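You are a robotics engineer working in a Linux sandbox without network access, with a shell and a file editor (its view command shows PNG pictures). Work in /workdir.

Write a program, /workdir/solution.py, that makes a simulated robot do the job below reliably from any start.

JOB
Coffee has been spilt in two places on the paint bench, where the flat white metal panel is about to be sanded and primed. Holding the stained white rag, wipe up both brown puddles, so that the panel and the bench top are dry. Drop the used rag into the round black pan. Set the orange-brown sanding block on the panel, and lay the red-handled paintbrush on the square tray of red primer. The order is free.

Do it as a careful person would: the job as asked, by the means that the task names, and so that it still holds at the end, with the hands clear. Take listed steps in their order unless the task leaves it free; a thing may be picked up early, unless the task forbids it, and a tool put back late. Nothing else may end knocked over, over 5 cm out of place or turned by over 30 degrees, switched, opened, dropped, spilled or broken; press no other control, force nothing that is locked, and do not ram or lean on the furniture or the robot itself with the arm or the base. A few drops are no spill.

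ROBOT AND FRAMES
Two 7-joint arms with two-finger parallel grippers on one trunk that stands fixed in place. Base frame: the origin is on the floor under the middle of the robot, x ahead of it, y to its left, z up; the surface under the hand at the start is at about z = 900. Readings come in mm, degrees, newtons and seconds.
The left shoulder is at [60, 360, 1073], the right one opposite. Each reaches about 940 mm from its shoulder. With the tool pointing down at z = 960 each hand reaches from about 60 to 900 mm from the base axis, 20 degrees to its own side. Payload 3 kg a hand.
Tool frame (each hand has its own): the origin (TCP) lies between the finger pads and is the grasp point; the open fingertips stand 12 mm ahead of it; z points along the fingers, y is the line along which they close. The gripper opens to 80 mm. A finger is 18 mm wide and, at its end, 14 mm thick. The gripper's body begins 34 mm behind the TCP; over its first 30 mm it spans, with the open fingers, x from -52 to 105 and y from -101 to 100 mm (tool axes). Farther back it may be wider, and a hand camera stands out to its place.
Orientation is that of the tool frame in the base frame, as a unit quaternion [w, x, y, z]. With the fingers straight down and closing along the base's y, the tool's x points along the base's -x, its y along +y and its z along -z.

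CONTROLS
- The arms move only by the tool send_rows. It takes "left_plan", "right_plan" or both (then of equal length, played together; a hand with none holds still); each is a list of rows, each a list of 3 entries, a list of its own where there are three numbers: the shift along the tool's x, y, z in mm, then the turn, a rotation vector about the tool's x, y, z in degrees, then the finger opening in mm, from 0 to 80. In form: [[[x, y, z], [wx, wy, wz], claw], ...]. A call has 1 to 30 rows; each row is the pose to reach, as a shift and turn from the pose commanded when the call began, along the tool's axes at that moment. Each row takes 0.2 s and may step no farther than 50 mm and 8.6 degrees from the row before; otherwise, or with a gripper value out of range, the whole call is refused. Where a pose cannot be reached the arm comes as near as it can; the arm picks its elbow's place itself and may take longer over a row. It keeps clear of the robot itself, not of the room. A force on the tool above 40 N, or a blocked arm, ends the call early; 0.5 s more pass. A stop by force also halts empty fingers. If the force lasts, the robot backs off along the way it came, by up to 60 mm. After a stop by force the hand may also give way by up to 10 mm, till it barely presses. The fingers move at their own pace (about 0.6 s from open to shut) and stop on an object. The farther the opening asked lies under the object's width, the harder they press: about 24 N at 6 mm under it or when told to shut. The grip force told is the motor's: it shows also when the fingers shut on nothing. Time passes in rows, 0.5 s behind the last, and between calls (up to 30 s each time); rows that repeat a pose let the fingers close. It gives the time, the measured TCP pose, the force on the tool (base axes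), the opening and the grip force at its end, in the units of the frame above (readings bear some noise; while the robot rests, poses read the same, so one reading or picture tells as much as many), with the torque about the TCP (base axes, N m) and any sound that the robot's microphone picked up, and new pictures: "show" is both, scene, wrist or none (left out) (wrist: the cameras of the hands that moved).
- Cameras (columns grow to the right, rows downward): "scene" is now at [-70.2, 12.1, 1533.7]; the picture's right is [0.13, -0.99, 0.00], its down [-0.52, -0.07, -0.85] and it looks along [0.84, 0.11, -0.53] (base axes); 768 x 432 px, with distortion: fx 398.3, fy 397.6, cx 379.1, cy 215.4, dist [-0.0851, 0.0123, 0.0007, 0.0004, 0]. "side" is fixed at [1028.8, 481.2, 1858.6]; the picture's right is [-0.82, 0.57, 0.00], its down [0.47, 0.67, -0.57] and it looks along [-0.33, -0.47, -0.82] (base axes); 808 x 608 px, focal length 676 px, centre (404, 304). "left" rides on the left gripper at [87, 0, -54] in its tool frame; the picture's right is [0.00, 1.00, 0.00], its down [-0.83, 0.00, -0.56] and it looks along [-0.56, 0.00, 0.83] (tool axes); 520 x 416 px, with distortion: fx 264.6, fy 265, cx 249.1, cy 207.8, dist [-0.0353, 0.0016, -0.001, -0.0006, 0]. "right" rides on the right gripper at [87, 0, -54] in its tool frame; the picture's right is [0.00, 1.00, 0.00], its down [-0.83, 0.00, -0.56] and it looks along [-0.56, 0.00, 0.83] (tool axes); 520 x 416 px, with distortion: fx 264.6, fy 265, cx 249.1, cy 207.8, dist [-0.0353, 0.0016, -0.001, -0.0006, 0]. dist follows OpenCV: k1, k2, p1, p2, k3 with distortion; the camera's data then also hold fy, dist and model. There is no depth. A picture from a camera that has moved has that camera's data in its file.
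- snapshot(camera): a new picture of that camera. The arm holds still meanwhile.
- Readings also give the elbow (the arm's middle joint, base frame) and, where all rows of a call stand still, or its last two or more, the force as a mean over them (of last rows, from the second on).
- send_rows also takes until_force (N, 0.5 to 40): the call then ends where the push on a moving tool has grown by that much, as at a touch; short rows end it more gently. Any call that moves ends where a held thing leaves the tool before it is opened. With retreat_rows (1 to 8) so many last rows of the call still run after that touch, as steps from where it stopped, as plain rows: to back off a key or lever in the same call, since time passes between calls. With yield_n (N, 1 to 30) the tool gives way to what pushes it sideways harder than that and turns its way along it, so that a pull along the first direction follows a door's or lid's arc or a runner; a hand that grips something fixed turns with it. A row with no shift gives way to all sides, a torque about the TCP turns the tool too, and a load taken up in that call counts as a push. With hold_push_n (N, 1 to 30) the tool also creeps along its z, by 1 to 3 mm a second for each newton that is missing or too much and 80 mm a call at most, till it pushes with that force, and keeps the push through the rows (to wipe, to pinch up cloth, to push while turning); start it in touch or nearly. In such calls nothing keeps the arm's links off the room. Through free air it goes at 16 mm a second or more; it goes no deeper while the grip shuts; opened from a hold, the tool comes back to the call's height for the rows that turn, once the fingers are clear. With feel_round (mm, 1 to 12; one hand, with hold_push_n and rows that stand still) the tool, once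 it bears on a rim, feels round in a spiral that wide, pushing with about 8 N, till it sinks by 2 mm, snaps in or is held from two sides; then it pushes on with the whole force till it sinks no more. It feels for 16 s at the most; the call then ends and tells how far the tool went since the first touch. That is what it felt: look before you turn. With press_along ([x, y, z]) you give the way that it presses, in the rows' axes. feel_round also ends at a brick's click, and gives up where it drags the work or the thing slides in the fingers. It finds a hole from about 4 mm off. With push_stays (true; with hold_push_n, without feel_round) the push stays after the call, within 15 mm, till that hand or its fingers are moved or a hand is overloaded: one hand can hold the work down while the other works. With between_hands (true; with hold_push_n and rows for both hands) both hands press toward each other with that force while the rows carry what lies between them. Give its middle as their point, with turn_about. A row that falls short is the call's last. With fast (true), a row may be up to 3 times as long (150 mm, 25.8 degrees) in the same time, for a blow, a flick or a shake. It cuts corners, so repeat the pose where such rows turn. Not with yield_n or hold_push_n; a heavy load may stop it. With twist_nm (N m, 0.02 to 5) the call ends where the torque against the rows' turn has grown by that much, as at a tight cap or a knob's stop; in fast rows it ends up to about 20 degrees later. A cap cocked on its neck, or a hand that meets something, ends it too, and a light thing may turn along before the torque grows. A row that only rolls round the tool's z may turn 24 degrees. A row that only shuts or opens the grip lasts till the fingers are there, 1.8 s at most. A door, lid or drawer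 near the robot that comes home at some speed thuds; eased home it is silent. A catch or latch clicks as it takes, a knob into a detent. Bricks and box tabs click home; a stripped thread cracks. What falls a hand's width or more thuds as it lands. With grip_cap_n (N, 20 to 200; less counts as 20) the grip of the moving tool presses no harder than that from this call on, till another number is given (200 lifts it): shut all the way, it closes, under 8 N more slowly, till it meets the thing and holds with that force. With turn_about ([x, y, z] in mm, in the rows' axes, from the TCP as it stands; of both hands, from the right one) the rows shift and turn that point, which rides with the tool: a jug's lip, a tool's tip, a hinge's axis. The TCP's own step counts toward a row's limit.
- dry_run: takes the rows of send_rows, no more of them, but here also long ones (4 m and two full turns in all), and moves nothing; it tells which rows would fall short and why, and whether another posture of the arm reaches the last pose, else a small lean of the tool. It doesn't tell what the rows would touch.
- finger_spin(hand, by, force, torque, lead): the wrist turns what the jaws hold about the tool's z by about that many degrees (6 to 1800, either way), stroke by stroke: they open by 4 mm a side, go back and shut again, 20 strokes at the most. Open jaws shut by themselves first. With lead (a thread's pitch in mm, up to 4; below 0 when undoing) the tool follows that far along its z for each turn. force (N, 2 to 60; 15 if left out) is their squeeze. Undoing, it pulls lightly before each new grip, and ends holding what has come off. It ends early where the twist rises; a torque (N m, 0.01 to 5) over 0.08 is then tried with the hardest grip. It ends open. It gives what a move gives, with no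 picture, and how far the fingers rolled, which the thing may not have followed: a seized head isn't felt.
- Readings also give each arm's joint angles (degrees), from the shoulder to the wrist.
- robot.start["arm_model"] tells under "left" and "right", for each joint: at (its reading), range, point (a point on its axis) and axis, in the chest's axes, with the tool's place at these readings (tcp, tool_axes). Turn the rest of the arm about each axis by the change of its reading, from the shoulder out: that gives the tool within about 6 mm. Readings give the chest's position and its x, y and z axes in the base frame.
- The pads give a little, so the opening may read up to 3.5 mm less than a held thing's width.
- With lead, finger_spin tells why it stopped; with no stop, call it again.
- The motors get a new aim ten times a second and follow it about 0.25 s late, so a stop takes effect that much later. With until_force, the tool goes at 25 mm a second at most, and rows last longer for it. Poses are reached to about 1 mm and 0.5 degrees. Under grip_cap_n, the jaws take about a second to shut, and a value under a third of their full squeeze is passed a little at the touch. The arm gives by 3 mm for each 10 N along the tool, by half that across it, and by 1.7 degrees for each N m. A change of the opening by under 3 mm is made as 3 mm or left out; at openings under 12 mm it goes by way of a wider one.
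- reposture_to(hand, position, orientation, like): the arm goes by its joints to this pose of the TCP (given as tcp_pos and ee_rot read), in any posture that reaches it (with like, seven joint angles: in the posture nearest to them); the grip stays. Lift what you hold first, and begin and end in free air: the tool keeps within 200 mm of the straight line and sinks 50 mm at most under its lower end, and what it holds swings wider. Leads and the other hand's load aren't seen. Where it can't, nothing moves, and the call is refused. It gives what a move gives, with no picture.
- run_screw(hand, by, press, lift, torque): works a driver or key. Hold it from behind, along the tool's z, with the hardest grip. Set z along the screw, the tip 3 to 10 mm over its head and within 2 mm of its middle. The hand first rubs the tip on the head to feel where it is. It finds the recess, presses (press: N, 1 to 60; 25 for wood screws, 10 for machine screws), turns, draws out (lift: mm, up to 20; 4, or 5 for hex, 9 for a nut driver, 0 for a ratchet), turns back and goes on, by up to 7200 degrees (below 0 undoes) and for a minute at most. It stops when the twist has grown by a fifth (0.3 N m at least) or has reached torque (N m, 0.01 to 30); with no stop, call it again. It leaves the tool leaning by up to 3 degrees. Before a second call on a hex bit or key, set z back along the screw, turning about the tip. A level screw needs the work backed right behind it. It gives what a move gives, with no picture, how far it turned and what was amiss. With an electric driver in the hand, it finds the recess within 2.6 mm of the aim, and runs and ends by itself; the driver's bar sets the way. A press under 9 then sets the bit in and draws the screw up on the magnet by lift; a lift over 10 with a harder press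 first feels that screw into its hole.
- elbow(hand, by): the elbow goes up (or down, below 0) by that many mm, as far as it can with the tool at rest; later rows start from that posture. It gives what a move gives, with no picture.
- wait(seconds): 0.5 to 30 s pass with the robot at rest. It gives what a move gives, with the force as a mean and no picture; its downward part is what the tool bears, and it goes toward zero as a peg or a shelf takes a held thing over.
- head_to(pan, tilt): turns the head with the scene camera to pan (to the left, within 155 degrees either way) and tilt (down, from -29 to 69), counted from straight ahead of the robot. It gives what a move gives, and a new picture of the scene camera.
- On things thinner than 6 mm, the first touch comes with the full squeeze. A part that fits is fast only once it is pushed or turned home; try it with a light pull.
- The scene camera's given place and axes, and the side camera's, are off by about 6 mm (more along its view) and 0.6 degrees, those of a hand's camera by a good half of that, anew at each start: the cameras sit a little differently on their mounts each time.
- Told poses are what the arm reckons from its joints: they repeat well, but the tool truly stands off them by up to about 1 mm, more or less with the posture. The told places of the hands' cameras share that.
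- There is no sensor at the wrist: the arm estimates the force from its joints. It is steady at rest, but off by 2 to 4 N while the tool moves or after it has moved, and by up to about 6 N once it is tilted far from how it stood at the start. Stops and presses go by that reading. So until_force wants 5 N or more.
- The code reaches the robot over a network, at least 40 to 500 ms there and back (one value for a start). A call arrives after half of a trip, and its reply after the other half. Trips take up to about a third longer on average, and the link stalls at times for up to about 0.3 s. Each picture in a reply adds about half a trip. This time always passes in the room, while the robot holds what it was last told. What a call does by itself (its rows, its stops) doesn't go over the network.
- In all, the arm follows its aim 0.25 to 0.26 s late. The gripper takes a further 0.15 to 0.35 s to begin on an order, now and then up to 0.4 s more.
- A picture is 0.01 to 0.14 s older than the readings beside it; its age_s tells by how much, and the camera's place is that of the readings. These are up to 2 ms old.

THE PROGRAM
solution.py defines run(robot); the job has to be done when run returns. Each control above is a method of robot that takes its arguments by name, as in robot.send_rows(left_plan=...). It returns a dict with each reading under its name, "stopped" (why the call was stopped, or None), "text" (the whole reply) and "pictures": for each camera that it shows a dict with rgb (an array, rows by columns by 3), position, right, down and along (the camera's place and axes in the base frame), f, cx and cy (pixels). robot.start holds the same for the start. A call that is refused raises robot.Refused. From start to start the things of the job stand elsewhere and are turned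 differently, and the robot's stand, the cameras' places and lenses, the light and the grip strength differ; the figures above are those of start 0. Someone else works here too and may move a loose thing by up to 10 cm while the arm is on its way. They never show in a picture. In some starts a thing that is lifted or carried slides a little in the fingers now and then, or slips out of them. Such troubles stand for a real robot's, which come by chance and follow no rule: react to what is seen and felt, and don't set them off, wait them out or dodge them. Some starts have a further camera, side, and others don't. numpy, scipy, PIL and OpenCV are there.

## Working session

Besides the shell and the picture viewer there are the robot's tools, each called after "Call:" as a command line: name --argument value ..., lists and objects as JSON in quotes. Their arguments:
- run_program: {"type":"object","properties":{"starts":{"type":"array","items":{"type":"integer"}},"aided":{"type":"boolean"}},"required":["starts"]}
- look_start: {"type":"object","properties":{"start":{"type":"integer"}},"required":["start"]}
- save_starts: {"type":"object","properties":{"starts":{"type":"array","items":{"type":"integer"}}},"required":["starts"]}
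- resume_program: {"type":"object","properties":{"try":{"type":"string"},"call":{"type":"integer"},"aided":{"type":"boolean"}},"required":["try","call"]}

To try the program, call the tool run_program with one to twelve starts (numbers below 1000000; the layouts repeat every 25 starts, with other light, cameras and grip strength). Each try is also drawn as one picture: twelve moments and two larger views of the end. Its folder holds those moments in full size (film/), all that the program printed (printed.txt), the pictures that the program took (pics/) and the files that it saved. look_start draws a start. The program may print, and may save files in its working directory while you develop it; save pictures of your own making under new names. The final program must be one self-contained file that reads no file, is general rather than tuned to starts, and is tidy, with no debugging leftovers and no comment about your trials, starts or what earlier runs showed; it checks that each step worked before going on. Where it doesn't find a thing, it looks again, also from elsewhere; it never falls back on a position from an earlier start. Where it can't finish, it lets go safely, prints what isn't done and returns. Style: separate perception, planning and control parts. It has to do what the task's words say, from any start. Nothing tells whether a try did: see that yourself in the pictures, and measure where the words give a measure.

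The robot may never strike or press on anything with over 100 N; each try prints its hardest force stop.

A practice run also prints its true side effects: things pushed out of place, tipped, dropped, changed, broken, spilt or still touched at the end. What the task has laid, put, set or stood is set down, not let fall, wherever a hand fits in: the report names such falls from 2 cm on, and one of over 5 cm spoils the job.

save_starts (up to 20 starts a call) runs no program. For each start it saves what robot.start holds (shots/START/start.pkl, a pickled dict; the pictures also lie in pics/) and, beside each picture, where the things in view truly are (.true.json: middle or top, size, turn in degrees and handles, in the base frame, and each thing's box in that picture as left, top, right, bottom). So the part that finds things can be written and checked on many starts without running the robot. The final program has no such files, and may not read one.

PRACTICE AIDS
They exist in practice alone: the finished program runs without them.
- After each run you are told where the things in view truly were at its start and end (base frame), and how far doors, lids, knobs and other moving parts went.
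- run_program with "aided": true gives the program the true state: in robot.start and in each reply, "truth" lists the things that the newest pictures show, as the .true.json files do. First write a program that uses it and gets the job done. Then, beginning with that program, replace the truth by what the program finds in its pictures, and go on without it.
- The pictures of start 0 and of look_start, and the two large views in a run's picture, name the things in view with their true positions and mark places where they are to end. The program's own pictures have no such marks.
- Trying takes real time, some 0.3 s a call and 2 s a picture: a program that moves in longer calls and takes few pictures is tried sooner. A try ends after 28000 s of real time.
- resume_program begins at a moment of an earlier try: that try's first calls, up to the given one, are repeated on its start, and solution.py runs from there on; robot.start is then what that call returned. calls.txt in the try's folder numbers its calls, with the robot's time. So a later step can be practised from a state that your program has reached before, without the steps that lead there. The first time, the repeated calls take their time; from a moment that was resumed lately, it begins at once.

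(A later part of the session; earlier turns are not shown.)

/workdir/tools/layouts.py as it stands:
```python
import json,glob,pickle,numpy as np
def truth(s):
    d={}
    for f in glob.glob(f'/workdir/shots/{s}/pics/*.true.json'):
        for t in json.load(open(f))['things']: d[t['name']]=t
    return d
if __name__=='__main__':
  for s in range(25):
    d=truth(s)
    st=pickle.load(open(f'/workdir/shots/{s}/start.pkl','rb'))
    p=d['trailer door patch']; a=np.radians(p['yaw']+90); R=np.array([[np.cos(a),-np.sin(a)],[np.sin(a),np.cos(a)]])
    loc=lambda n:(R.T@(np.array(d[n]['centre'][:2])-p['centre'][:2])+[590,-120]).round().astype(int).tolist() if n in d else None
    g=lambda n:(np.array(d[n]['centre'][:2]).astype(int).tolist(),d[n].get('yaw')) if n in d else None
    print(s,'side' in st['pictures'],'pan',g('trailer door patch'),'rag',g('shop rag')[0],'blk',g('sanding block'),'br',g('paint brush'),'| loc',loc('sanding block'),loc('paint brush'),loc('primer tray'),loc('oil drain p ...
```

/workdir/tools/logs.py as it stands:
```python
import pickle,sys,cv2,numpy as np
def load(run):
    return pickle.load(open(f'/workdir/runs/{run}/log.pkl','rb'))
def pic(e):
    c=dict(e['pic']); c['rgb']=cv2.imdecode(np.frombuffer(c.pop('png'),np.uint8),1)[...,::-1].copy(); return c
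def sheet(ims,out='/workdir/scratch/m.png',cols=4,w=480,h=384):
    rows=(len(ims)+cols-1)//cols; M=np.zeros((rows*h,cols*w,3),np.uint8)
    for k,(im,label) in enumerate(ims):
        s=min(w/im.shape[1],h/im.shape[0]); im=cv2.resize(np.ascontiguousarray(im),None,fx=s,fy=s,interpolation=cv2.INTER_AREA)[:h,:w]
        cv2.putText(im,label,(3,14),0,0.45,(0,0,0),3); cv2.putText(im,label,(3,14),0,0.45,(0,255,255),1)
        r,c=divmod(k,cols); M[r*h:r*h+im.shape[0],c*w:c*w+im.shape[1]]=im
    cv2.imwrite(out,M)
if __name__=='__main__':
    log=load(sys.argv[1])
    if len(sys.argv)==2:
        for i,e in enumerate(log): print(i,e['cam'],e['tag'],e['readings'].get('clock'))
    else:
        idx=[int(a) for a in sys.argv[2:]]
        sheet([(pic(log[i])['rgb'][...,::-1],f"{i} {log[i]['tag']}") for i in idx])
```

```bash
cd /workdir && cat src/e_job.py
```

```text
# ======================================================================================
# The job
# ======================================================================================

PINCH_OPENING = 60.0
PINCH_PUSH = 15.0
HOVER = 30.0
TRIES = 4


@dataclass(frozen=True, eq=False)
class Errand:
    """A thing to be set on another."""
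    shape: Shape
    onto: Shape
    grips: tuple
    widths: tuple
    least_margin: float


ERRANDS = (Errand(BRUSH, TRAY, brush_grips(), widths=(18, 57), least_margin=28),
           Errand(BLOCK, PANEL, block_grips(), widths=(54, 67), least_margin=45))


class Job:
    def __init__(self, robot):
        self.rig = Rig(robot)
        self.hands = [Hand(self.rig, Arm(side, robot.start)) for side in SIDES]
        self.world = World([place[:2] for hand in self.hands for place in (hand.arm.shoulder, hand.arm.rest_pose())])
        for hand in self.hands:
            self.world.clear_way_to(hand.pose[:2])
        self.finder = Finder(self.world, [hand.arm.shoulder[:2] for hand in self.hands])
        self.cameras = {side: HandCamera() for side in SIDES}
        self.taken_from = {}
        self.rag = RAG

    # ---- Getting about ----

    def planner(self, hand):
        return Planner(hand.arm, self.world)

    def go(self, hand, goal):
        route = self.planner(hand).route(hand.pose, goal, hand.asked, hand.load)
        hand.move(route, step=35.0 if hand.load is None else 25.0)

    def park(self, hand):
        if hand.load is None and apart(hand.pose[:3], hand.arm.rest_pose()[:3]) > 20:
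            self.go(hand, hand.arm.rest_pose())

    def loaded(self):
        return any(hand.load for hand in self.hands)

    def hand_for(self, places):
        """The hand that is loaded, or else the one nearest to the places; the other gets out of its way."""
        chosen = min(self.hands, key=lambda hand: (hand.load is None, max(hand.arm.span(xy) for xy in places)))
        for hand in self.hands:
            if hand is not chosen:
                self.park(hand)
        return chosen

    # ---- Looking ----

    def view(self, picture):
        own = [OwnHand(*self.rig.tool(hand.side), hand.width, hand.arm.shoulder, hand.elbow,
                       hand.load and hand.load.thing(hand.pose)) for hand in self.hands]
        return View(picture, own)

    def hand_view(self, hand):
        picture, camera = self.rig.picture(hand.side), self.cameras[hand.side]
        if hand.width > OPEN - 2:
            camera.learn(picture)
        return self.view(camera.corrected(picture))

    def look(self, hand, target, radius, earlier=()):
        """A picture of the disc round `target`, from another place than the earlier views."""
        avoid = [view.position for view in earlier]
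        self.go(hand, self.planner(hand).viewpoint(hand.pose, target, radius, hand.asked, hand.load, avoid))
        return self.hand_view(hand)

    def survey(self):
        """Views of the whole bench, with the empty hands out of the way."""
        for hand in self.hands:
            self.park(hand)
        views = [self.view(self.rig.turn_head(pan, 38)) for pan in (38, -22, 8)]
        return views + [self.hand_view(hand) for hand in self.hands]

    def sight(self, views, shape, near=None):
        thing = self.finder.find(views, shape, near)
        if thing:
            self.world.note(thing)
        return thing

    def search(self, shapes, puddles=0):
        """Survey the bench, then look at it from nearer by as long as something is missing."""
        views, closer = self.survey(), []
        missing = [shape for shape in shapes if not self.sight(views, shape)]
        places = [thing.xy for thing in self.world.things.values() if thing.shape not in FIXTURES]
        while True:
            if puddles and PANEL in self.world:
                self.world.note_puddles(self.finder.puddles(views + closer))
            if not places or not missing and len(self.world.puddles) >= puddles:
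                return missing
            place = places.pop() if closer else np.mean(places, axis=0)
            try:
                closer.append(self.look(self.hand_for([place]), at_height(place, BENCH_Z), 190, closer))
            except Trouble as trouble:
                print(trouble)
                self.recover()
                places = places[:-1]
                continue
            missing = [shape for shape in missing if not self.sight(closer[-1:], shape)]

    def known(self, shape):
        if shape not in self.world and self.search([shape]):
            raise Trouble(f"the {shape.name} is nowhere to be seen")
        return self.world[shape]

    def locate(self, hand, shape):
        """Measure a thing from near by, looking from elsewhere if it isn't seen or has moved."""
        views = []
        for _ in range(TRIES + 1):
            last = self.known(shape)
            radius = (RAG if shape is HEAP else shape).radius + 15
            views.append(self.look(hand, at_height(last.xy, last.top), radius, views))
            thing = self.sight(views[-1:], shape, last)
            if thing and apart(thing.xy, last.xy) < 45:
                return thing
            if not thing and len(views) >= 2:
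                self.world.forget(shape)
        raise Trouble(f"the {shape.name} cannot be made out")

    def still_there(self, views, thing, tolerance):
        seen = self.finder.find(views, thing.shape, thing)
        return seen is None or apart(seen.xy, thing.xy) < tolerance

    def measure_obstacles(self, hand, thing):
        """Take a close look at each tall thing that stands near enough to get in the hand's way."""
        for last in [self.world[shape] for shape in (PAN, *FIXTURES) if shape in self.world]:
            if last.margin(thing.xy) > -170:
                middle = at_height(last.xy, (last.base + last.top) / 2)
                seen = self.finder.find([self.look(hand, middle, last.shape.radius + 40)], last.shape, last)
                if seen and (seen.shape is PAN or apart(seen.xy, last.xy) < 90):
                    self.world.note(seen)

    def hover(self, hand, shape, plan):
        """Bring the hand over the pose that `plan` gives for the thing as it is seen from there."""
        thing = self.world[shape]
        pose, outcome = plan(thing)
        for _ in range(TRIES):
            self.go(hand, backed_off(pose, APPROACH))
            view = self.hand_view(hand)
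            thing = self.sight([view], shape, thing) or self.locate(hand, shape)
            pose, outcome = plan(thing)
            if travel(backed_off(pose, APPROACH), hand.pose) < 0.022:
                return pose, outcome, view
        raise Trouble(f"the {shape.name} does not stay in place")

    def approach(self, hand, shape, plan, gap):
        """Bring the fingers within `gap` of the planned pose; if the thing seems to have moved, look anew."""
        doubted = None
        for _ in range(TRIES):
            pose, outcome, view = self.hover(hand, shape, plan)
            thing = self.world[shape]
            hand.move(backed_off(pose, 75))
            if hand.feel(backed_off(pose, gap), 8) > 4:
                raise Trouble(f"the fingers met something on their way down to the {shape.name}")
            confirmed = doubted is not None and apart(doubted.xy, thing.xy) < 20
            if confirmed or self.finder.unchanged(view, self.hand_view(hand), thing):
                return pose, outcome
            doubted = thing
            hand.move(backed_off(pose, APPROACH), step=20.0)
            self.locate(hand, shape)
        raise Trouble(f"the {shape.name} does not stay in place")

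    # ---- The rag ----

    def take_rag(self, hand):
        def plan(rag):
            return self.planner(hand).pinch(hand.pose, rag, PINCH_OPENING)

        self.measure_obstacles(hand, self.world[self.rag])
        self.locate(hand, self.rag)
        hand.asked = PINCH_OPENING
        pose, load = self.approach(hand, self.rag, plan, gap=14)
        press = hand.pressing(PINCH_PUSH + hand.land(pose))
        self.rag = HEAP
        hand.stay(3, **press)
        hand.grip(0, rows=8, **press)
        hand.follow(backed_off(hand.pose, 4), step=2.0, settle=4)
        self.lifted(hand, load)
        hand.move(backed_off(hand.pose, 30), step=10.0)
        hand.move(self.planner(hand).hoist(hand.pose, load), step=20.0)

    def lifted(self, hand, load):
        self.taken_from[hand.side] = self.world[load.shape]
        self.world.forget(load.shape)
        hand.take(load)

    def hand_with_rag(self, places):
        if not self.loaded():
            self.take_rag(self.hand_for(places + [self.known(self.rag).xy]))
        return self.hand_for(places)

    def wipe(self, hand, puddle):
        """Lay the rag on a puddle and rub it round, pressing so lightly that the panel stays put."""
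        panel = self.world[PANEL] if puddle.centre[2] > BENCH_Z else None
        loops = wiping_loops(puddle.centre[:2], np.clip(puddle.radius, 30, 55), panel)
        points = at_height(np.vstack([puddle.centre[:2], loops[2][::2]]), puddle.centre[2] + 6)
        points = np.vstack([points, points[0] + [0, 0, hand.load.height]])
        low = self.planner(hand).reach(hand.pose, points, 0, hand.load, (PANEL,), tip=True)[0]
        self.go(hand, raised(low, hand.load.height))
        idle = hand.lift_force
        hand.move(raised(low, 45), step=10.0)
        hand.feel(raised(low, 5), 7)
        hand.stay(5)
        gap = max(5.0, hand.pose[2] - low[2])
        for loop in loops:
            poses = np.tile(raised(low, gap), (len(loop) + 1, 1))
            poses[:, :2] = np.vstack([loop, loop[:1]])
            hand.move(poses, step=12.0)
            push = hand.lift_force - idle
            gap = gap + 1.5 if push > 4 else gap if push > 2.5 else max(-0.5, gap - max(2.5, gap / 2))
        hand.move(raised(low, hand.load.height + 10), step=18.0)

    def wet_spots(self, hand, puddle):
        """What is left of a puddle, as seen from near by."""
        views = []
        for _ in range(TRIES):
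            views.append(self.look(hand, puddle.centre, 80, views))
            if puddle.centre[2] > BENCH_Z and not self.still_there(views[-1:], self.world[PANEL], 35):
                shift = -self.world[PANEL].xy + self.locate(hand, PANEL).xy
                puddle = replace(puddle, centre=puddle.centre + at_height(shift, 0.0))
                views.append(self.look(hand, puddle.centre, 80, views))
            spots = self.finder.remains(views[-1], puddle)
            if spots is not None:
                return spots
        raise Trouble("a puddle's place cannot be seen")

    def wipe_up(self):
        self.known(PANEL)
        hand = self.hand_with_rag([puddle.centre[:2] for puddle in self.world.puddles] + [self.known(PAN).xy])
        while self.world.puddles:
            puddle, *others = self.world.puddles
            spots = self.wet_spots(hand, puddle) or [puddle]
            puddle = replace(spots[0], radius=puddle.radius)
            self.world.note_puddles([puddle] + others)
            for _ in range(TRIES):
                self.wipe(hand, spots[0])
                spots = self.wet_spots(hand, puddle)
                if not spots:
                    break
            else:
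                self.world.note_puddles(others + [puddle])
                raise Trouble("a stain does not come off")
            self.world.note_puddles(others)
        self.world.note_puddles(self.finder.puddles(self.survey()))
        if self.world.puddles:
            raise Trouble("a puddle is left")

    def drop_rag(self, hand):
        for _ in range(TRIES):
            pan = self.locate(hand, PAN)
            heights = pan.top + np.array([5, hand.load.height + 50])
            low, high = self.planner(hand).reach(hand.pose, at_height([pan.xy] * 2, heights), 70, hand.load, (PAN,))
            self.go(hand, high)
            if self.still_there([self.hand_view(hand)], pan, 18):
                break
        hand.move(low, step=12.0)
        hand.grip(70, rows=6)
        hand.load = None
        self.world.note(Thing(HEAP, pan.xy))
        hand.asked = OPEN
        for _ in range(2 * TRIES):
            hand.move(high, step=20.0)
            if self.shows_rag_in_pan(self.hand_view(hand)):
                break
            hand.move(raised(low, 20), step=20.0)
            hand.shake()

    def shows_rag_in_pan(self, view):
        self.sight([view], PAN, self.world[PAN])
        return self.finder.holds_rag(view, self.world[PAN])

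    def rag_is_binned(self):
        pan = self.known(PAN)
        hand, views = self.hand_for([pan.xy]), []
        for _ in range(2):
            views.append(self.look(hand, at_height(pan.xy, pan.base + 20), PAN.radius + 50, views))
            if self.shows_rag_in_pan(views[-1]):
                return True
        return False

    def bin_rag(self):
        if self.loaded() or not self.rag_is_binned():
            self.drop_rag(self.hand_with_rag([self.known(PAN).xy]))
            if not self.rag_is_binned():
                raise Trouble("the rag is not in the pan")

    # ---- The block and the brush ----

    def draw_nearer(self, hand, errand):
        """Slide a thing that is out of reach, or hemmed in, with the fingertips on its top."""
        def plan(thing):
            return self.planner(hand).slide(hand.pose, thing, self.world[errand.onto], errand.grips, OPEN)

        plan(self.world[errand.shape])
        hand.asked = 0.0
        pose, shift = self.approach(hand, errand.shape, plan, gap=14)
        press = hand.pressing(6 + hand.land(pose))
        if hand.pose[2] < pose[2] - 5:
            raise Trouble(f"the fingertips missed the {errand.shape.name}")
        hand.stay(3, **press)
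        hand.follow(shifted(hand.pose, [*shift, 0]), step=8.0, **press)
        thing = self.world[errand.shape]
        self.world.note(replace(thing, xy=thing.xy + hand.pose[:2] - pose[:2]))
        hand.move(raised(hand.pose, 25), step=12.0)
        hand.asked = OPEN

    def pick_up(self, hand, errand):
        def plan(thing):
            return self.planner(hand).grasp(hand.pose, thing, self.world[errand.onto], errand.grips, OPEN)[:2]

        hand.asked = OPEN
        self.locate(hand, errand.onto)
        self.measure_obstacles(hand, self.world[errand.shape])
        for _ in range(TRIES - 1):
            thing = self.locate(hand, errand.shape)
            if self.planner(hand).within_easy_reach(hand.pose, thing, self.world[errand.onto], errand.grips, OPEN):
                break
            self.draw_nearer(hand, errand)
        else:
            self.locate(hand, errand.shape)
        _, load = self.approach(hand, errand.shape, plan, gap=0)
        hand.grip(0, rows=5)
        if not errand.widths[0] <= hand.width <= errand.widths[1]:
            raise Trouble(f"the grip on the {errand.shape.name} is amiss")
        self.lifted(hand, load)
        hand.move(backed_off(hand.pose, HOVER / math.cos(math.radians(load.tilt))), step=10.0)

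    def set_down(self, hand, goal):
        """Lower the load till it rests, open, and draw the hand back."""
        if hand.feel(raised(goal, -6), 6) < 1 and hand.feel(raised(goal, -22), 6) < 1 and not hand.load.hangs:
            raise Trouble(f"the {hand.load.shape.name} finds nothing to rest on")
        load, pose = hand.load, hand.pose
        hand.grip(OPEN, rows=4)
        hand.load = None
        self.note_fallen(load, pose)
        hand.move(backed_off(hand.pose, APPROACH), step=20.0)

    def check(self, errand):
        hand = self.hand_for([self.known(errand.onto).xy])
        support = self.locate(hand, errand.onto)
        if support.margin(self.locate(hand, errand.shape).xy) < errand.least_margin:
            raise Trouble(f"the {errand.shape.name} is not on the {errand.onto.name}")

    def put(self, errand):
        places = [self.known(errand.onto).xy]
        if not self.loaded():
            places.append(self.known(errand.shape).xy)
        hand = self.hand_for(places)
        if hand.load is None:
            self.pick_up(hand, errand)
        for _ in range(TRIES):
            support = self.world[errand.onto]
            goal = self.planner(hand).placing(hand.pose, hand.load, support, OPEN)
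            self.go(hand, raised(goal, HOVER))
            if self.still_there([self.hand_view(hand), self.view(self.rig.picture("scene"))], support, 35):
                break
            self.locate(hand, errand.onto)
        self.set_down(hand, goal)
        self.check(errand)

    # ---- Setbacks ----

    def note_fallen(self, load, pose):
        xy, yaw, _ = load.place(pose)
        self.world.note(Thing(HEAP if load.hangs else load.shape, xy, float(yaw), self.world.floor(xy)))

    def recover(self):
        """After a setback: note what has slipped, and get the empty hands clear of the bench."""
        for hand in self.hands:
            if hand.load is not None and not hand.holding:
                self.note_fallen(hand.load, hand.pose)
                hand.load = None
            if hand.load is None and hand.width > 5:
                hand.grip(OPEN, rows=4)
            clear = BENCH_Z + (hand.load.height + HOVER if hand.load else APPROACH)
            if hand.pose[2] < clear:
                hand.follow(backed_off(hand.pose, clear - hand.pose[2]), step=12.0)
            if hand.load is None:
                hand.asked = OPEN

    def let_go(self):
        """Put back what a hand still holds, or else set it down where the hand is."""
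        for hand in self.hands:
            if hand.load is None:
                continue
            origin = self.taken_from[hand.side]
            try:
                goal = self.planner(hand).returning(hand.pose, hand.load, origin, OPEN)
                self.go(hand, raised(goal, max(HOVER, hand.load.height * hand.load.hangs)))
            except Trouble as trouble:
                print(trouble)
                goal = hand.pose
                goal[2] = BENCH_Z + (25 if hand.load.hangs else hand.load.height)
            self.set_down(hand, goal)

    def attempt(self, step, *arguments, tries=TRIES):
        """Do a step, trying anew after each setback; tells whether it worked."""
        for _ in range(tries):
            try:
                step(*arguments)
                return True
            except Trouble as trouble:
                print("Setback:", trouble)
                try:
                    self.recover()
                except Trouble as further:
                    print("Setback:", further)
        return False

    # ---- The whole job ----

    def begin(self):
        for hand in self.hands:
            self.cameras[hand.side].learn(self.rig.robot.start["pictures"][hand.side])
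            hand.move(hand.arm.rest_pose())
        self.search([PANEL, TRAY, PAN, RAG, BLOCK, BRUSH, *FIXTURES], puddles=2)

    def run_errands(self):
        """Take the errands in turns, as one thing may be in the other's way; returns those that are left."""
        left = ERRANDS
        for tries in (2, TRIES, TRIES):
            failed = []
            for errand in left:
                self.attempt(self.let_go)
                if not self.attempt(self.put, errand, tries=tries):
                    failed.append(errand)
            self.attempt(self.let_go)
            left = [errand for errand in ERRANDS if errand in failed or not self.attempt(self.check, errand, tries=2)]
            if not left:
                break
        return left

    def work(self):
        """Do the steps; returns what is left undone."""
        self.attempt(self.begin)
        undone = []
        found = len(self.world.puddles)
        if not (self.attempt(self.wipe_up, tries=6) and found >= 2):
            undone.append("the puddles are not both wiped up")
        if not self.attempt(self.bin_rag):
            undone.append("the rag is not in the pan")
        undone += [f"the {errand.shape.name} is not on the {errand.onto.name}" for errand in self.run_errands()]
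        for hand in self.hands:
            self.attempt(self.park, hand)
        return undone


def run(robot):
    undone = Job(robot).work()
    print("Not done: " + "; ".join(undone) if undone else "The job is done.")
```

```bash
cd /workdir && cat tools/data.py scratch/ev2.py; cat tools/build.sh; cat src/dev.py; ls runs/018_start106 | head -20
```

```text
"""Dataset of logged pictures with truth, and the perception under test."""
import sys,types,glob,os,pickle,numpy as np,cv2
sys.path.insert(0,'/workdir/tools')
from logs import load,pic,sheet
from layouts import truth
from scipy.spatial.transform import Rotation as Rot
S=types.ModuleType('sol'); sys.modules['sol']=S
files=[f for f in 'a_geometry b_view b_find c_planning'.split() if os.path.exists(f'/workdir/src/{f}.py')]
src=''.join(open('/workdir/src/'+f+'.py').read() for f in files); open('/tmp/sol_%d.py'%os.getpid(),'w').write(src)
exec(compile(src,'/tmp/sol_%d.py'%os.getpid(),'exec'),S.__dict__)
NAMES = {'rag': 'shop rag', 'pan': 'oil drain pan', 'panel': 'trailer door patch', 'tray': 'primer tray','sanding block': 'sanding block', 'paintbrush': 'paint brush'}
def own(r,loads=None):
    out=[]
    for side,sg in(('left',1),('right',-1)):
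        w,x,y,z=r[side+'_ee_rot']; R=Rot.from_quat([x,y,z,w]).as_matrix(); p=np.array(r[side+'_tcp_pos'],float)
        l=(loads or {}).get(side); th=None
        if l: th=S.Load(**dict(l,shape=S.Shape(**l['shape']))).thing(S.pose_from_axes(p,R))
        out.append(S.OwnHand(p,R,r[side+'_gripper_width'],np.array([60,sg*360,1073.]),np.array(r[side+'_elbow'],float),th))
    return out
def view(e):
    c=pic(e) if 'png' in e['pic'] else e['pic']; v=S.View(c,own(e['readings'],e.get('loads'))); v.rgb=c['rgb']; return v
def runs(pat='0[1-9]*'):
    return [os.path.basename(os.path.dirname(f)) for f in sorted(glob.glob(f'/workdir/runs/{pat}/log.pkl'))]
def shots():
    for s in range(25):
        st=pickle.load(open(f'/workdir/shots/{s}/start.pkl','rb'))
        for cam in('scene','left','right'): yield s,dict(cam=cam,tag='start',pic=st['pictures'][cam],readings=st,truths=truth(s))
def frame(run):
    n=int(run.split('start')[1].split('_')[0])%25 if isinstance(run,str) else run
    p=truth(n)['trailer door patch']
    return (lambda x,y:np.array(p['centre'][:2])+S.turned([x-590,y+120],p['yaw']+90)),p['yaw']
def true_thing(e,shape,run):
    loc,yaw=frame(run)
    if shape is S.MIXER: return S.Thing(shape,loc(908,480),yaw)
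    if shape is S.CAN: return S.Thing(shape,loc(590,600))
    t=e['truths'].get(NAMES[shape.name])
    if t is None: return None
    if shape is S.RAG:
        c=np.array(t['own_corners'],float); return S.Thing(shape,np.array(t['centre'][:2]),float(S.bearing(c[1]-c[0])))
    return S.Thing(shape,np.array(t['centre'][:2]),t['yaw'],t['foot_top_z'][0])
def draw(v,im,thing,col):
    o=thing.outline()
    for z in(thing.base,thing.top): cv2.polylines(im,[np.rint(v.pixels(S.at_height(o,z))*4).astype(np.int32)],True,col,1,cv2.LINE_AA,2)
def rebuild(e,n):
    """World and arms as at a log entry."""
    st=pickle.load(open(f'/workdir/shots/{n%25}/start.pkl','rb')); arms={s:S.Arm(s,st) for s in S.SIDES}
    W=S.World([p[:2] for a in arms.values() for p in(a.shoulder,a.rest_pose())])
    for t in e['world'].values():
        sh=[s for s in vars(S).values() if isinstance(s,S.Shape) and s.name==t['shape']['name'] and s.round==t['shape']['round']][0]
        W.note(S.Thing(**dict(t,shape=sh)))
    return W,arms
def true_world(n):
    st=pickle.load(open(f'/workdir/shots/{n%25}/start.pkl','rb')); arms={s:S.Arm(s,st) for s in S.SIDES}
    W=S.World([p[:2] for a in arms.values() for p in(a.shoulder,a.rest_pose())])
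    for sh in (S.PANEL,S.TRAY,S.PAN,S.RAG,S.BLOCK,S.BRUSH,S.MIXER,S.CAN): W.note(true_thing(dict(truths=truth(n)),sh,n))
    return W,arms
"""Survey on logs: the Finder's picks against the truth."""
import sys,time; sys.path.insert(0,'/workdir/tools')
from data import *
np.set_printoptions(precision=0,suppress=True,linewidth=200)
SH=[[60,360],[60,-360]]
def surveys():
    for run in runs(sys.argv[1] if len(sys.argv)>1 else '0[1-9]*'):
        es=[e for e in load(run) if e['tag']=='begin/search/survey'][:5]
        yield run,es
    if len(sys.argv)>2:
        L=list(shots())
        for s in range(25): yield s,[e for k,e in L if k==s]
for run,es in surveys():
    t0=time.time(); views=[view(e) for e in es]; W=S.World(SH); F=S.Finder(W,SH); line=''
    for sh in (S.PANEL,S.TRAY,S.PAN,S.RAG,S.BLOCK,S.BRUSH,S.MIXER,S.CAN):
        th=F.find(views,sh); t=true_thing(es[-1],sh,run)
        if th: W.note(th)
        line+=' %s %s'%(sh.name[-5:],'  --   ' if th is None else '   ?   ' if t is None else '%3.0f/%3.0f'%(S.apart(th.xy,t.xy),0 if sh.round else abs(S.wrapped(th.yaw-t.yaw,S.LOOKS[sh].period))))
    print('%3s'%str(run)[-3:],line,'%.1fs'%(time.time()-t0))
    if hasattr(F,'puddles'):
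        loc,_=frame(run); print('      puddles',[(np.round(S.apart(p.centre[:2],loc(590,-120) if p.centre[2]>905 else loc(790,-20))),round(p.radius)) for p in F.puddles(views)])
#!/bin/bash
# usage: build.sh stub|dev|final
cd /workdir
case $1 in
 stub) cat src/a_geometry.py src/b_stub.py src/c_planning.py src/d_control.py src/e_job.py src/dev.py > solution.py;;
 dev) cat src/a_geometry.py src/b_view.py src/b_find.py src/c_planning.py src/d_control.py src/e_job.py src/dev.py > solution.py;;
 exp) cat src/a_geometry.py src/b_view.py src/b_find.py src/c_planning.py src/d_control.py src/e_job.py src/dev.py $2 > solution.py;;
 final) cat src/a_geometry.py src/b_view.py src/b_find.py src/c_planning.py src/d_control.py src/e_job.py > solution.py;;
esac


def hook(job):
    import pickle, sys
    rig = job.rig
    log = []
    plain = rig.call
    truths = globals().setdefault('TRUTH', {})
    truths.clear()
    last = {}

    def record(reply):
        for t in reply.get('truth', []) or []:
            truths[t['name']] = t
        frames, f = [], sys._getframe()
        while f:
            if isinstance(f.f_locals.get('self'), Job):
                shape = f.f_locals.get('shape')
                frames.append(f.f_code.co_name + (':' + shape.name if isinstance(shape, Shape) else ''))
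            f = f.f_back
        tag = '/'.join(n for n in frames[::-1] if n not in ('work', 'attempt', 'hand_view', 'look'))
        for cam, pic in (reply.get('pictures') or {}).items():
            pic = dict(pic)
            if 'rgb' in pic:
                pic['png'] = cv2.imencode('.png', pic.pop('rgb')[..., ::-1])[1].tobytes()
            log.append(dict(cam=cam, tag=tag, pic=pic, truths=dict(truths), now=[t['name'] for t in reply.get('truth', []) or []],
                            readings={k: v for k, v in rig.readings.items() if k not in ('pictures', 'truth', 'text')},
                            world={n: dict(vars(t), shape=vars(t.shape)) for n, t in job.world.things.items()},
                            loads={h.side: None if h.load is None else dict(vars(h.load), shape=vars(h.load.shape)) for h in job.hands}))
            for t in reply.get('truth', []) or []:
                c = np.array(t['centre']) if 'centre' in t else None
                held = any(h.load is not None for h in job.hands)
                if c is not None and t['name'] in last and not held and t['name'] != 'shop rag' and apart(c, last[t['name']]) > 12 and 'put' not in tag[-3:] and 'check' not in tag and not tag.endswith('bin_rag'):
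                    print('  [moved]', reply.get('clock'), tag, t['name'], last[t['name']], c)
                if c is not None:
                    last[t['name']] = c

    def call(method, **arguments):
        reply = plain(method, **arguments)
        if reply.get('stopped') and 'as much as was asked' not in reply['stopped']:
            print('  [stop]', reply.get('clock'), reply['stopped'][:150])
        record(reply)
        return reply

    same = job.finder.unchanged

    def unchanged(earlier, later, thing):
        ok = same(earlier, later, thing)
        if not ok:
            print('  [changed]', thing.shape.name, rig.readings.get('clock'))
        return ok

    job.finder.unchanged = unchanged
    rig.call = call
    record(rig.robot.start)
    job.dump = lambda: pickle.dump(log, open('log.pkl', 'wb'))


def run(robot):
    np.set_printoptions(suppress=True, precision=1)
    job = Job(robot)
    hook(job)
    globals().get('meddle', lambda job: None)(job)
    try:
        print('UNDONE', job.work(), job.rig.readings.get('clock'))
    finally:
        job.dump()
calls.txt
film
film.png
pics
printed.txt
solution.py
```

```bash
cd /workdir && cat tools/logs.py tools/pics.py tools/ed.py; ls runs/018_start106/pics | wc -l; cat runs/018_start106/printed.txt; ls runs; cat src/d_control.py
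```

```text
import pickle,sys,cv2,numpy as np
def load(run):
    return pickle.load(open(f'/workdir/runs/{run}/log.pkl','rb'))
def pic(e):
    c=dict(e['pic']); c['rgb']=cv2.imdecode(np.frombuffer(c.pop('png'),np.uint8),1)[...,::-1].copy(); return c
def sheet(ims,out='/workdir/scratch/m.png',cols=4,w=480,h=384):
    rows=(len(ims)+cols-1)//cols; M=np.zeros((rows*h,cols*w,3),np.uint8)
    for k,(im,label) in enumerate(ims):
        s=min(w/im.shape[1],h/im.shape[0]); im=cv2.resize(np.ascontiguousarray(im),None,fx=s,fy=s,interpolation=cv2.INTER_AREA)[:h,:w]
        cv2.putText(im,label,(3,14),0,0.45,(0,0,0),3); cv2.putText(im,label,(3,14),0,0.45,(0,255,255),1)
        r,c=divmod(k,cols); M[r*h:r*h+im.shape[0],c*w:c*w+im.shape[1]]=im
    cv2.imwrite(out,M)
if __name__=='__main__':
    log=load(sys.argv[1])
    if len(sys.argv)==2:
        for i,e in enumerate(log): print(i,e['cam'],e['tag'],e['readings'].get('clock'))
    else:
        idx=[int(a) for a in sys.argv[2:]]
        sheet([(pic(log[i])['rgb'][...,::-1],f"{i} {log[i]['tag']}") for i in idx])
"""Sheet of a run's own pictures: pics.py RUN name..."""
import sys,cv2; sys.path.insert(0,'/workdir/tools')
from logs import sheet
import glob,os
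run=sys.argv[1]; fs=[]
for n in sys.argv[2:]: fs+=sorted(glob.glob(f'/workdir/runs/{run}/pics/{n}*.png'))
sheet([(cv2.imread(f),os.path.basename(f)) for f in fs][:16])
def edit(p,*pairs):
    s=open('/workdir/'+p).read()
    for a,b in pairs:
        assert s.count(a)==1,(p,a,s.count(a))
        s=s.replace(a,b)
    open('/workdir/'+p,'w').write(s)
def between(p,start,end,new):
    s=open('/workdir/'+p).read(); assert s.count(start)==1,(start,s.count(start))
    a=s.index(start); b=s.index(end,a+1) if end else len(s)
    open('/workdir/'+p,'w').write(s[:a]+new+s[b:])
676
Setback: the sanding block cannot be made out
Setback: the sanding block cannot be made out
Setback: the sanding block does not stay in place
Setback: the sanding block cannot be made out
Setback: the sanding block does not stay in place
Setback: the sanding block cannot be made out
Setback: the sanding block cannot be made out
The job is done.
003_start4
004_start4
005_start2
006_start4
007_start0
007_start2
007_start20
008_start20
009_start20
010_start25
010_start27
010_start32
010_start45
011_start26
011_start28
011_start30
011_start31
011_start33
011_start35
011_start36
011_start39
011_start41
011_start42
012_start50
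012_start57
012_start73
013_start51
013_start53
013_start82
014_start51
014_start54
014_start62
015_start51
015_start52
015_start55
015_start56
015_start60
015_start64
016_start51
016_start52
016_start55
016_start58
016_start59
016_start63
017_start59
018_start106
018_start113
018_start117
018_start121

# ======================================================================================
# Control
# ======================================================================================

class Rig:
    """The robot's calls, with its latest readings."""

    def __init__(self, robot):
        self.robot = robot
        self.readings = dict(robot.start)

    def call(self, method, **arguments):
        try:
            reply = getattr(self.robot, method)(**arguments)
        except self.robot.Refused as refusal:
            raise Trouble(f"{method} was refused: {refusal}") from refusal
        self.readings.update(reply)
        return reply

    def tool(self, side):
        w, x, y, z = self.readings[f"{side}_ee_rot"]
        return np.array(self.readings[f"{side}_tcp_pos"], float), Rotation.from_quat([x, y, z, w]).as_matrix()

    def picture(self, camera):
        return self.call("snapshot", camera=camera)["pictures"][camera]

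    def turn_head(self, pan, tilt):
        return self.call("head_to", pan=float(pan), tilt=float(tilt))["pictures"]["scene"]


class Hand:
    """Moves one hand through poses and works its fingers."""
    ROWS_A_CALL = 27
    TURN_A_ROW = 7.5

    def __init__(self, rig, arm):
        self.rig, self.arm, self.side = rig, arm, arm.side
        self.asked = min(OPEN, self.width)
        self.load = None
        self.slipped = False

    @property
    def pose(self):
        roll = self.rig.readings[f"{self.side}_joint angles"][6]
        return self.arm.unwound(pose_from_axes(*self.rig.tool(self.side)), roll)

    @property
    def width(self):
        return float(self.rig.readings[f"{self.side}_gripper_width"])

    @property
    def elbow(self):
        return np.array(self.rig.readings[f"{self.side}_elbow"], float)

    @property
    def lift_force(self):
        return float(self.rig.readings[f"{self.side}_ft_force"][2])

    @property
    def holding(self):
        return self.load is not None and not self.slipped and self.width > (1.3 if self.load.hangs else 10.0)

    def take(self, load):
        self.load, self.slipped = load, False

    def check_load(self):
        if self.load is not None and not self.holding:
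            raise Trouble(f"the {self.load.shape.name} is not in the fingers")

    def _send(self, poses, **options):
        position, axes = self.rig.tool(self.side)
        poses = np.asarray(poses)
        shifts = (poses[:, :3] - position) @ axes
        turns = Rotation.from_matrix(axes.T @ tool_axes(poses)).as_rotvec(degrees=True)
        rows = [[shift.tolist(), turn.tolist(), self.asked] for shift, turn in zip(shifts, turns)]
        return self._play(rows, options)

    def _play(self, rows, options):
        stopped = self.rig.call("send_rows", **{f"{self.side}_plan": rows}, **options)["stopped"]
        self.slipped = self.slipped or "left the tool" in (stopped or "")
        return stopped

    def follow(self, waypoints, step=35.0, settle=2, **options):
        """Go through the waypoints at `step` mm a row; returns why the arm stopped early, or None."""
        poses, last = [], self.pose
        for goal in np.atleast_2d(waypoints):
            turn = abs(goal[3] - last[3]) + apart(goal[4:], last[4:])
            rows = max(1, math.ceil(apart(goal[:3], last[:3]) / step), math.ceil(turn / self.TURN_A_ROW))
            poses.extend(np.linspace(last, goal, rows + 1)[1:])
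            last = goal
        for first in range(0, len(poses), self.ROWS_A_CALL):
            part = poses[first:first + self.ROWS_A_CALL]
            stopped = self._send(part + [part[-1]] * settle, **options)
            if stopped:
                return stopped
        return None

    def move(self, waypoints, step=35.0):
        """Follow the waypoints through free air, and make sure that the hand got there."""
        goal = np.atleast_2d(waypoints)[-1]
        stopped = self.follow(waypoints, step)
        if not stopped and apart(self.pose[:3], goal[:3]) > 2.5:
            stopped = self.follow(goal, step)
        self.check_load()
        if stopped or apart(self.pose[:3], goal[:3]) > 8:
            raise Trouble(f"the {self.side} hand did not get there: {stopped}")

    def feel(self, goal, force):
        """Go slowly toward the goal till something pushes back; returns the distance left."""
        self.follow(goal, step=5.0, settle=0, until_force=force)
        self.check_load()
        return apart(self.pose[:3], goal[:3])

    def land(self, pose):
        """Set the fingertips down where `pose` has them; returns the force that was read just before."""
        self.stay(2)
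        idle = self.lift_force
        self.feel(raised(pose, -6), 6)
        return idle

    def pressing(self, force):
        """Options that keep the hand pushing straight down."""
        down = self.rig.tool(self.side)[1].T @ [0, 0, -1.0]
        return {"hold_push_n": float(np.clip(force, 1, 30)), "press_along": down.tolist()}

    def stay(self, rows, **options):
        self._play([[[0.0] * 3, [0.0] * 3, self.asked]] * rows, options)

    def shake(self):
        """Jerk and twist the hand while the fingers work, to rid it of cloth that clings."""
        jerks = [(50, 0), (50, 20), (0, 0), (0, -20), (50, 0), (0, 0)]
        self.asked = OPEN
        self._play([[[0.0, 0.0, -up], [0.0, 0.0, roll], opening]
                    for opening in (OPEN, 25.0, OPEN) for up, roll in jerks], {"fast": True})

    def grip(self, opening, rows=3, **options):
        self.asked = float(opening)
        self.stay(rows, **options)
```

View /workdir/runs/018_start106/film.png

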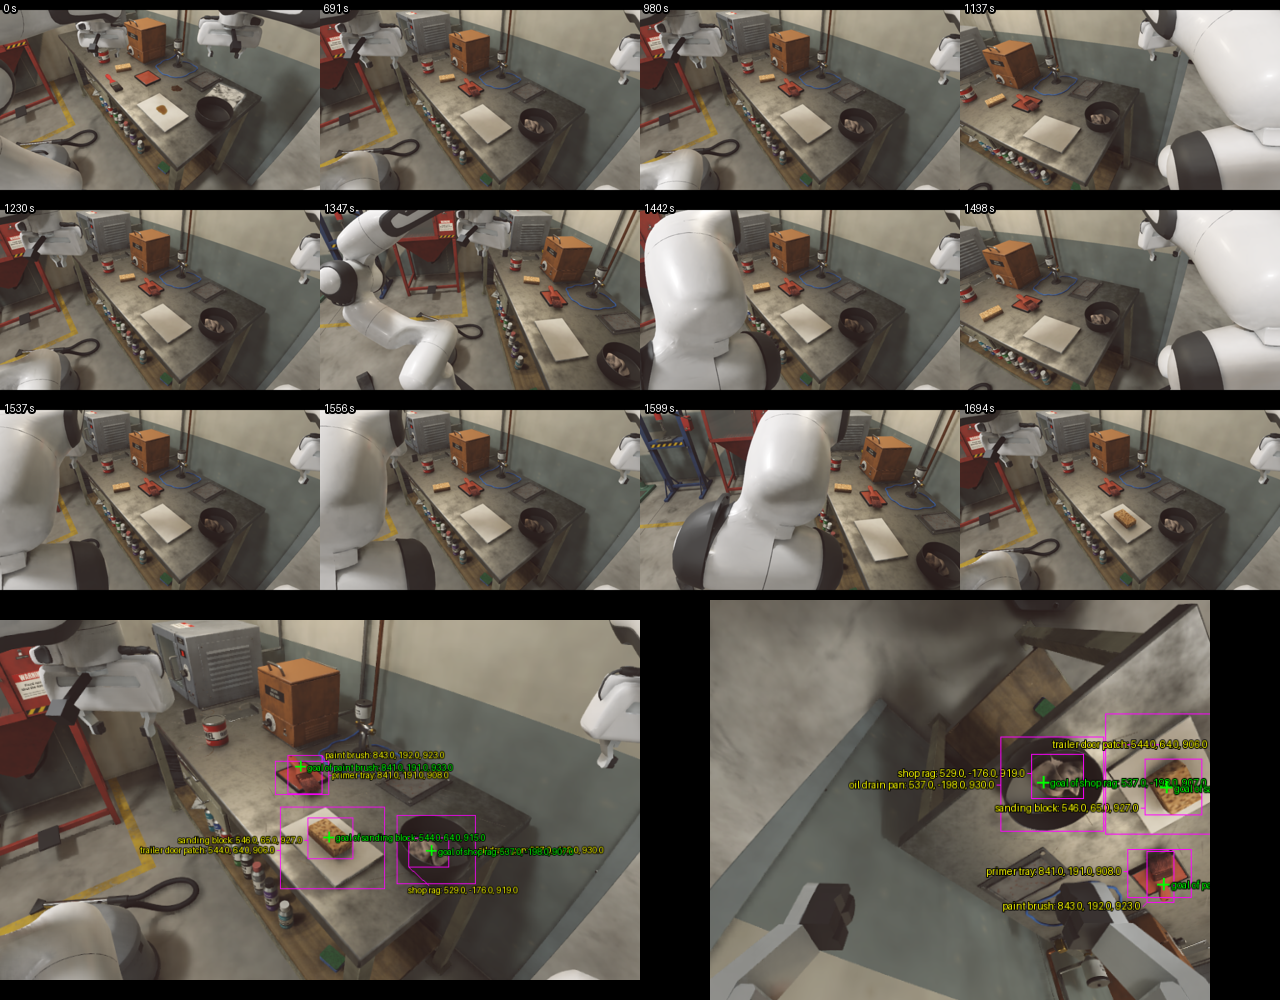

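```bash
cd /workdir && ls scratch/*.py; cat scratch/ev3.py; cat scratch/expo.py; cat runs/018_start106/pics/129_left.json; cat tools/layouts.py
```

```text
scratch/cal.py
scratch/d_control_v1.py
scratch/dark.py
scratch/dbg.py
scratch/dbg1.py
scratch/dbg2.py
scratch/e.py
scratch/e_job_v1.py
scratch/ev1.py
scratch/ev10.py
scratch/ev2.py
scratch/ev3.py
scratch/ev4.py
scratch/ev5.py
scratch/ev6.py
scratch/ev7.py
scratch/ev8.py
scratch/ev9.py
scratch/expo.py
scratch/final_v1.py
scratch/hand.py
scratch/heap2.py
scratch/heap3.py
scratch/heaps.py
scratch/hue.py
scratch/mix.py
scratch/ortho.py
scratch/rep.py
scratch/show.py
scratch/stats.py
scratch/v.py
scratch/w.py
"""Blot statistics in survey views."""
import sys,time; sys.path.insert(0,'/workdir/tools')
from data import *
np.set_printoptions(precision=2,suppress=True,linewidth=200)
SH=[[60,360],[60,-360]]
def surveys():
    for run in runs():
        yield run,[e for e in load(run) if e['tag']=='begin/search/survey'][:5]
    L=list(shots())
    for s in range(25): yield s,[e for k,e in L if k==s]
T={'panel':[],'bench':[]}; Fa=[]; miss=[]
for run,es in surveys():
    views=[view(e) for e in es]; W=S.World(SH); F=S.Finder(W,SH); loc,_=frame(run)
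    for sh in (S.PANEL,S.TRAY,S.PAN,S.RAG,S.BLOCK,S.BRUSH,S.MIXER,S.CAN):
        t=true_thing(es[-1],sh,run)
        if t: W.note(t)
    n={'panel':0,'bench':0}
    for k,v in enumerate(views):
        blots=F._blots(v,loc(700,100),700,900.)
        for b in blots:
            xy=b.puddle.centre[:2]; m=W.bench_margin(xy)
            if m<-40 or b.area<100: continue
            row=(b.area,b.strength,b.puddle.radius,b.area/(np.pi*max(b.puddle.radius,3)**2),b.cut_off,m)
            if S.apart(xy,loc(590,-120))<50: T['panel'].append(row); n['panel']+=1
            elif S.apart(xy,loc(790,-20))<50: T['bench'].append(row); n['bench']+=1
            else:
                p=true_thing(es[-1],S.PANEL,run); Fa.append((row,str(run)[-3:],k,np.round(S.turned(xy-p.xy,-(p.yaw+90))+[590,-120])))
    miss.append((n['panel'],n['bench']))
for k in T: print(k,len(T[k]),'\n',np.percentile(np.array(T[k],float),[0,5,25,50,100],axis=0))
print(miss)
for r in sorted(Fa,key=lambda r:-r[0][0]*r[0][1]*r[0][3])[:25]: print(np.array(r[0],float),r[1:])
print(len(Fa))
import sys,json; sys.path.insert(0,'tools')
from data import *
np.set_printoptions(suppress=True,precision=2)
rows=[]
for s in list(range(25))+list(range(1000,1080)):
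    st=pickle.load(open(f'shots/{s}/start.pkl','rb'))
    for cam in('scene','left','right'):
        rgb=st['pictures'][cam]['rgb']; sm=cv2.GaussianBlur(rgb.astype(np.float32),(0,0),.7)
        logs=np.log(sm-S.View.SHADOW_TINT+10); ch=logs[...,:2]-logs[...,1:]; g=S.grey_point(ch[::4,::4].reshape(-1,2))
        rows.append((s,cam,rgb.mean(),(rgb[...,0]>250).mean(),*g,np.std(rgb-cv2.medianBlur(rgb,3).astype(float)),rgb))
for cam in('scene','left','right'):
    a=np.array([r[2:7] for r in rows if r[1]==cam]); print(cam); print(np.percentile(a,[0,5,50,95,100],axis=0))
H=[r for r in rows if r[1]!='scene']
pick=[]
for k in (2,4,5,6):
    o=sorted(H,key=lambda r:r[k]); pick+=o[:2]+o[-2:]
sheet([(r[7][...,::-1],f'{r[0]} {r[1]} m{r[2]:.0f} g{r[4]:.2f},{r[5]:.2f} n{r[6]:.1f}') for r in pick])
c=cv2.imread('runs/018_start106/pics/000_left.png'); print('106 left',c.mean())
{"position": [902.4, 398.6, 1158.7], "right": [0.1869, -0.9781, 0.0919], "down": [-0.9805, -0.1797, 0.0801], "along": [-0.0619, -0.105, -0.9926], "f": 264.6, "cx": 249.1, "cy": 207.8, "fy": 265.0, "dist": [-0.0353, 0.0016, -0.001, -0.0006, 0], "model": "radial", "age_s": 0.069}import json,glob,pickle,numpy as np
def truth(s):
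    d={}
    for f in glob.glob(f'/workdir/shots/{s}/pics/*.true.json'):
        for t in json.load(open(f))['things']: d[t['name']]=t
    return d
if __name__=='__main__':
  for s in range(25):
    d=truth(s)
    st=pickle.load(open(f'/workdir/shots/{s}/start.pkl','rb'))
    p=d['trailer door patch']; a=np.radians(p['yaw']+90); R=np.array([[np.cos(a),-np.sin(a)],[np.sin(a),np.cos(a)]])
    loc=lambda n:(R.T@(np.array(d[n]['centre'][:2])-p['centre'][:2])+[590,-120]).round().astype(int).tolist() if n in d else None
    g=lambda n:(np.array(d[n]['centre'][:2]).astype(int).tolist(),d[n].get('yaw')) if n in d else None
    print(s,'side' in st['pictures'],'pan',g('trailer door patch'),'rag',g('shop rag')[0],'blk',g('sanding block'),'br',g('paint brush'),'| loc',loc('sanding block'),loc('paint brush'),loc('primer tray'),loc('oil drain pan'),loc('shop rag'))
```

```bash
cd /workdir && python3 - <<'E'
import cv2,numpy as np
ims=[cv2.imread(f'runs/018_start{s}/film.png')[600:,:640] for s in (113,117,121)]
cv2.imwrite('scratch/m.png',np.hstack(ims))
E
```

```text
(no output)
```

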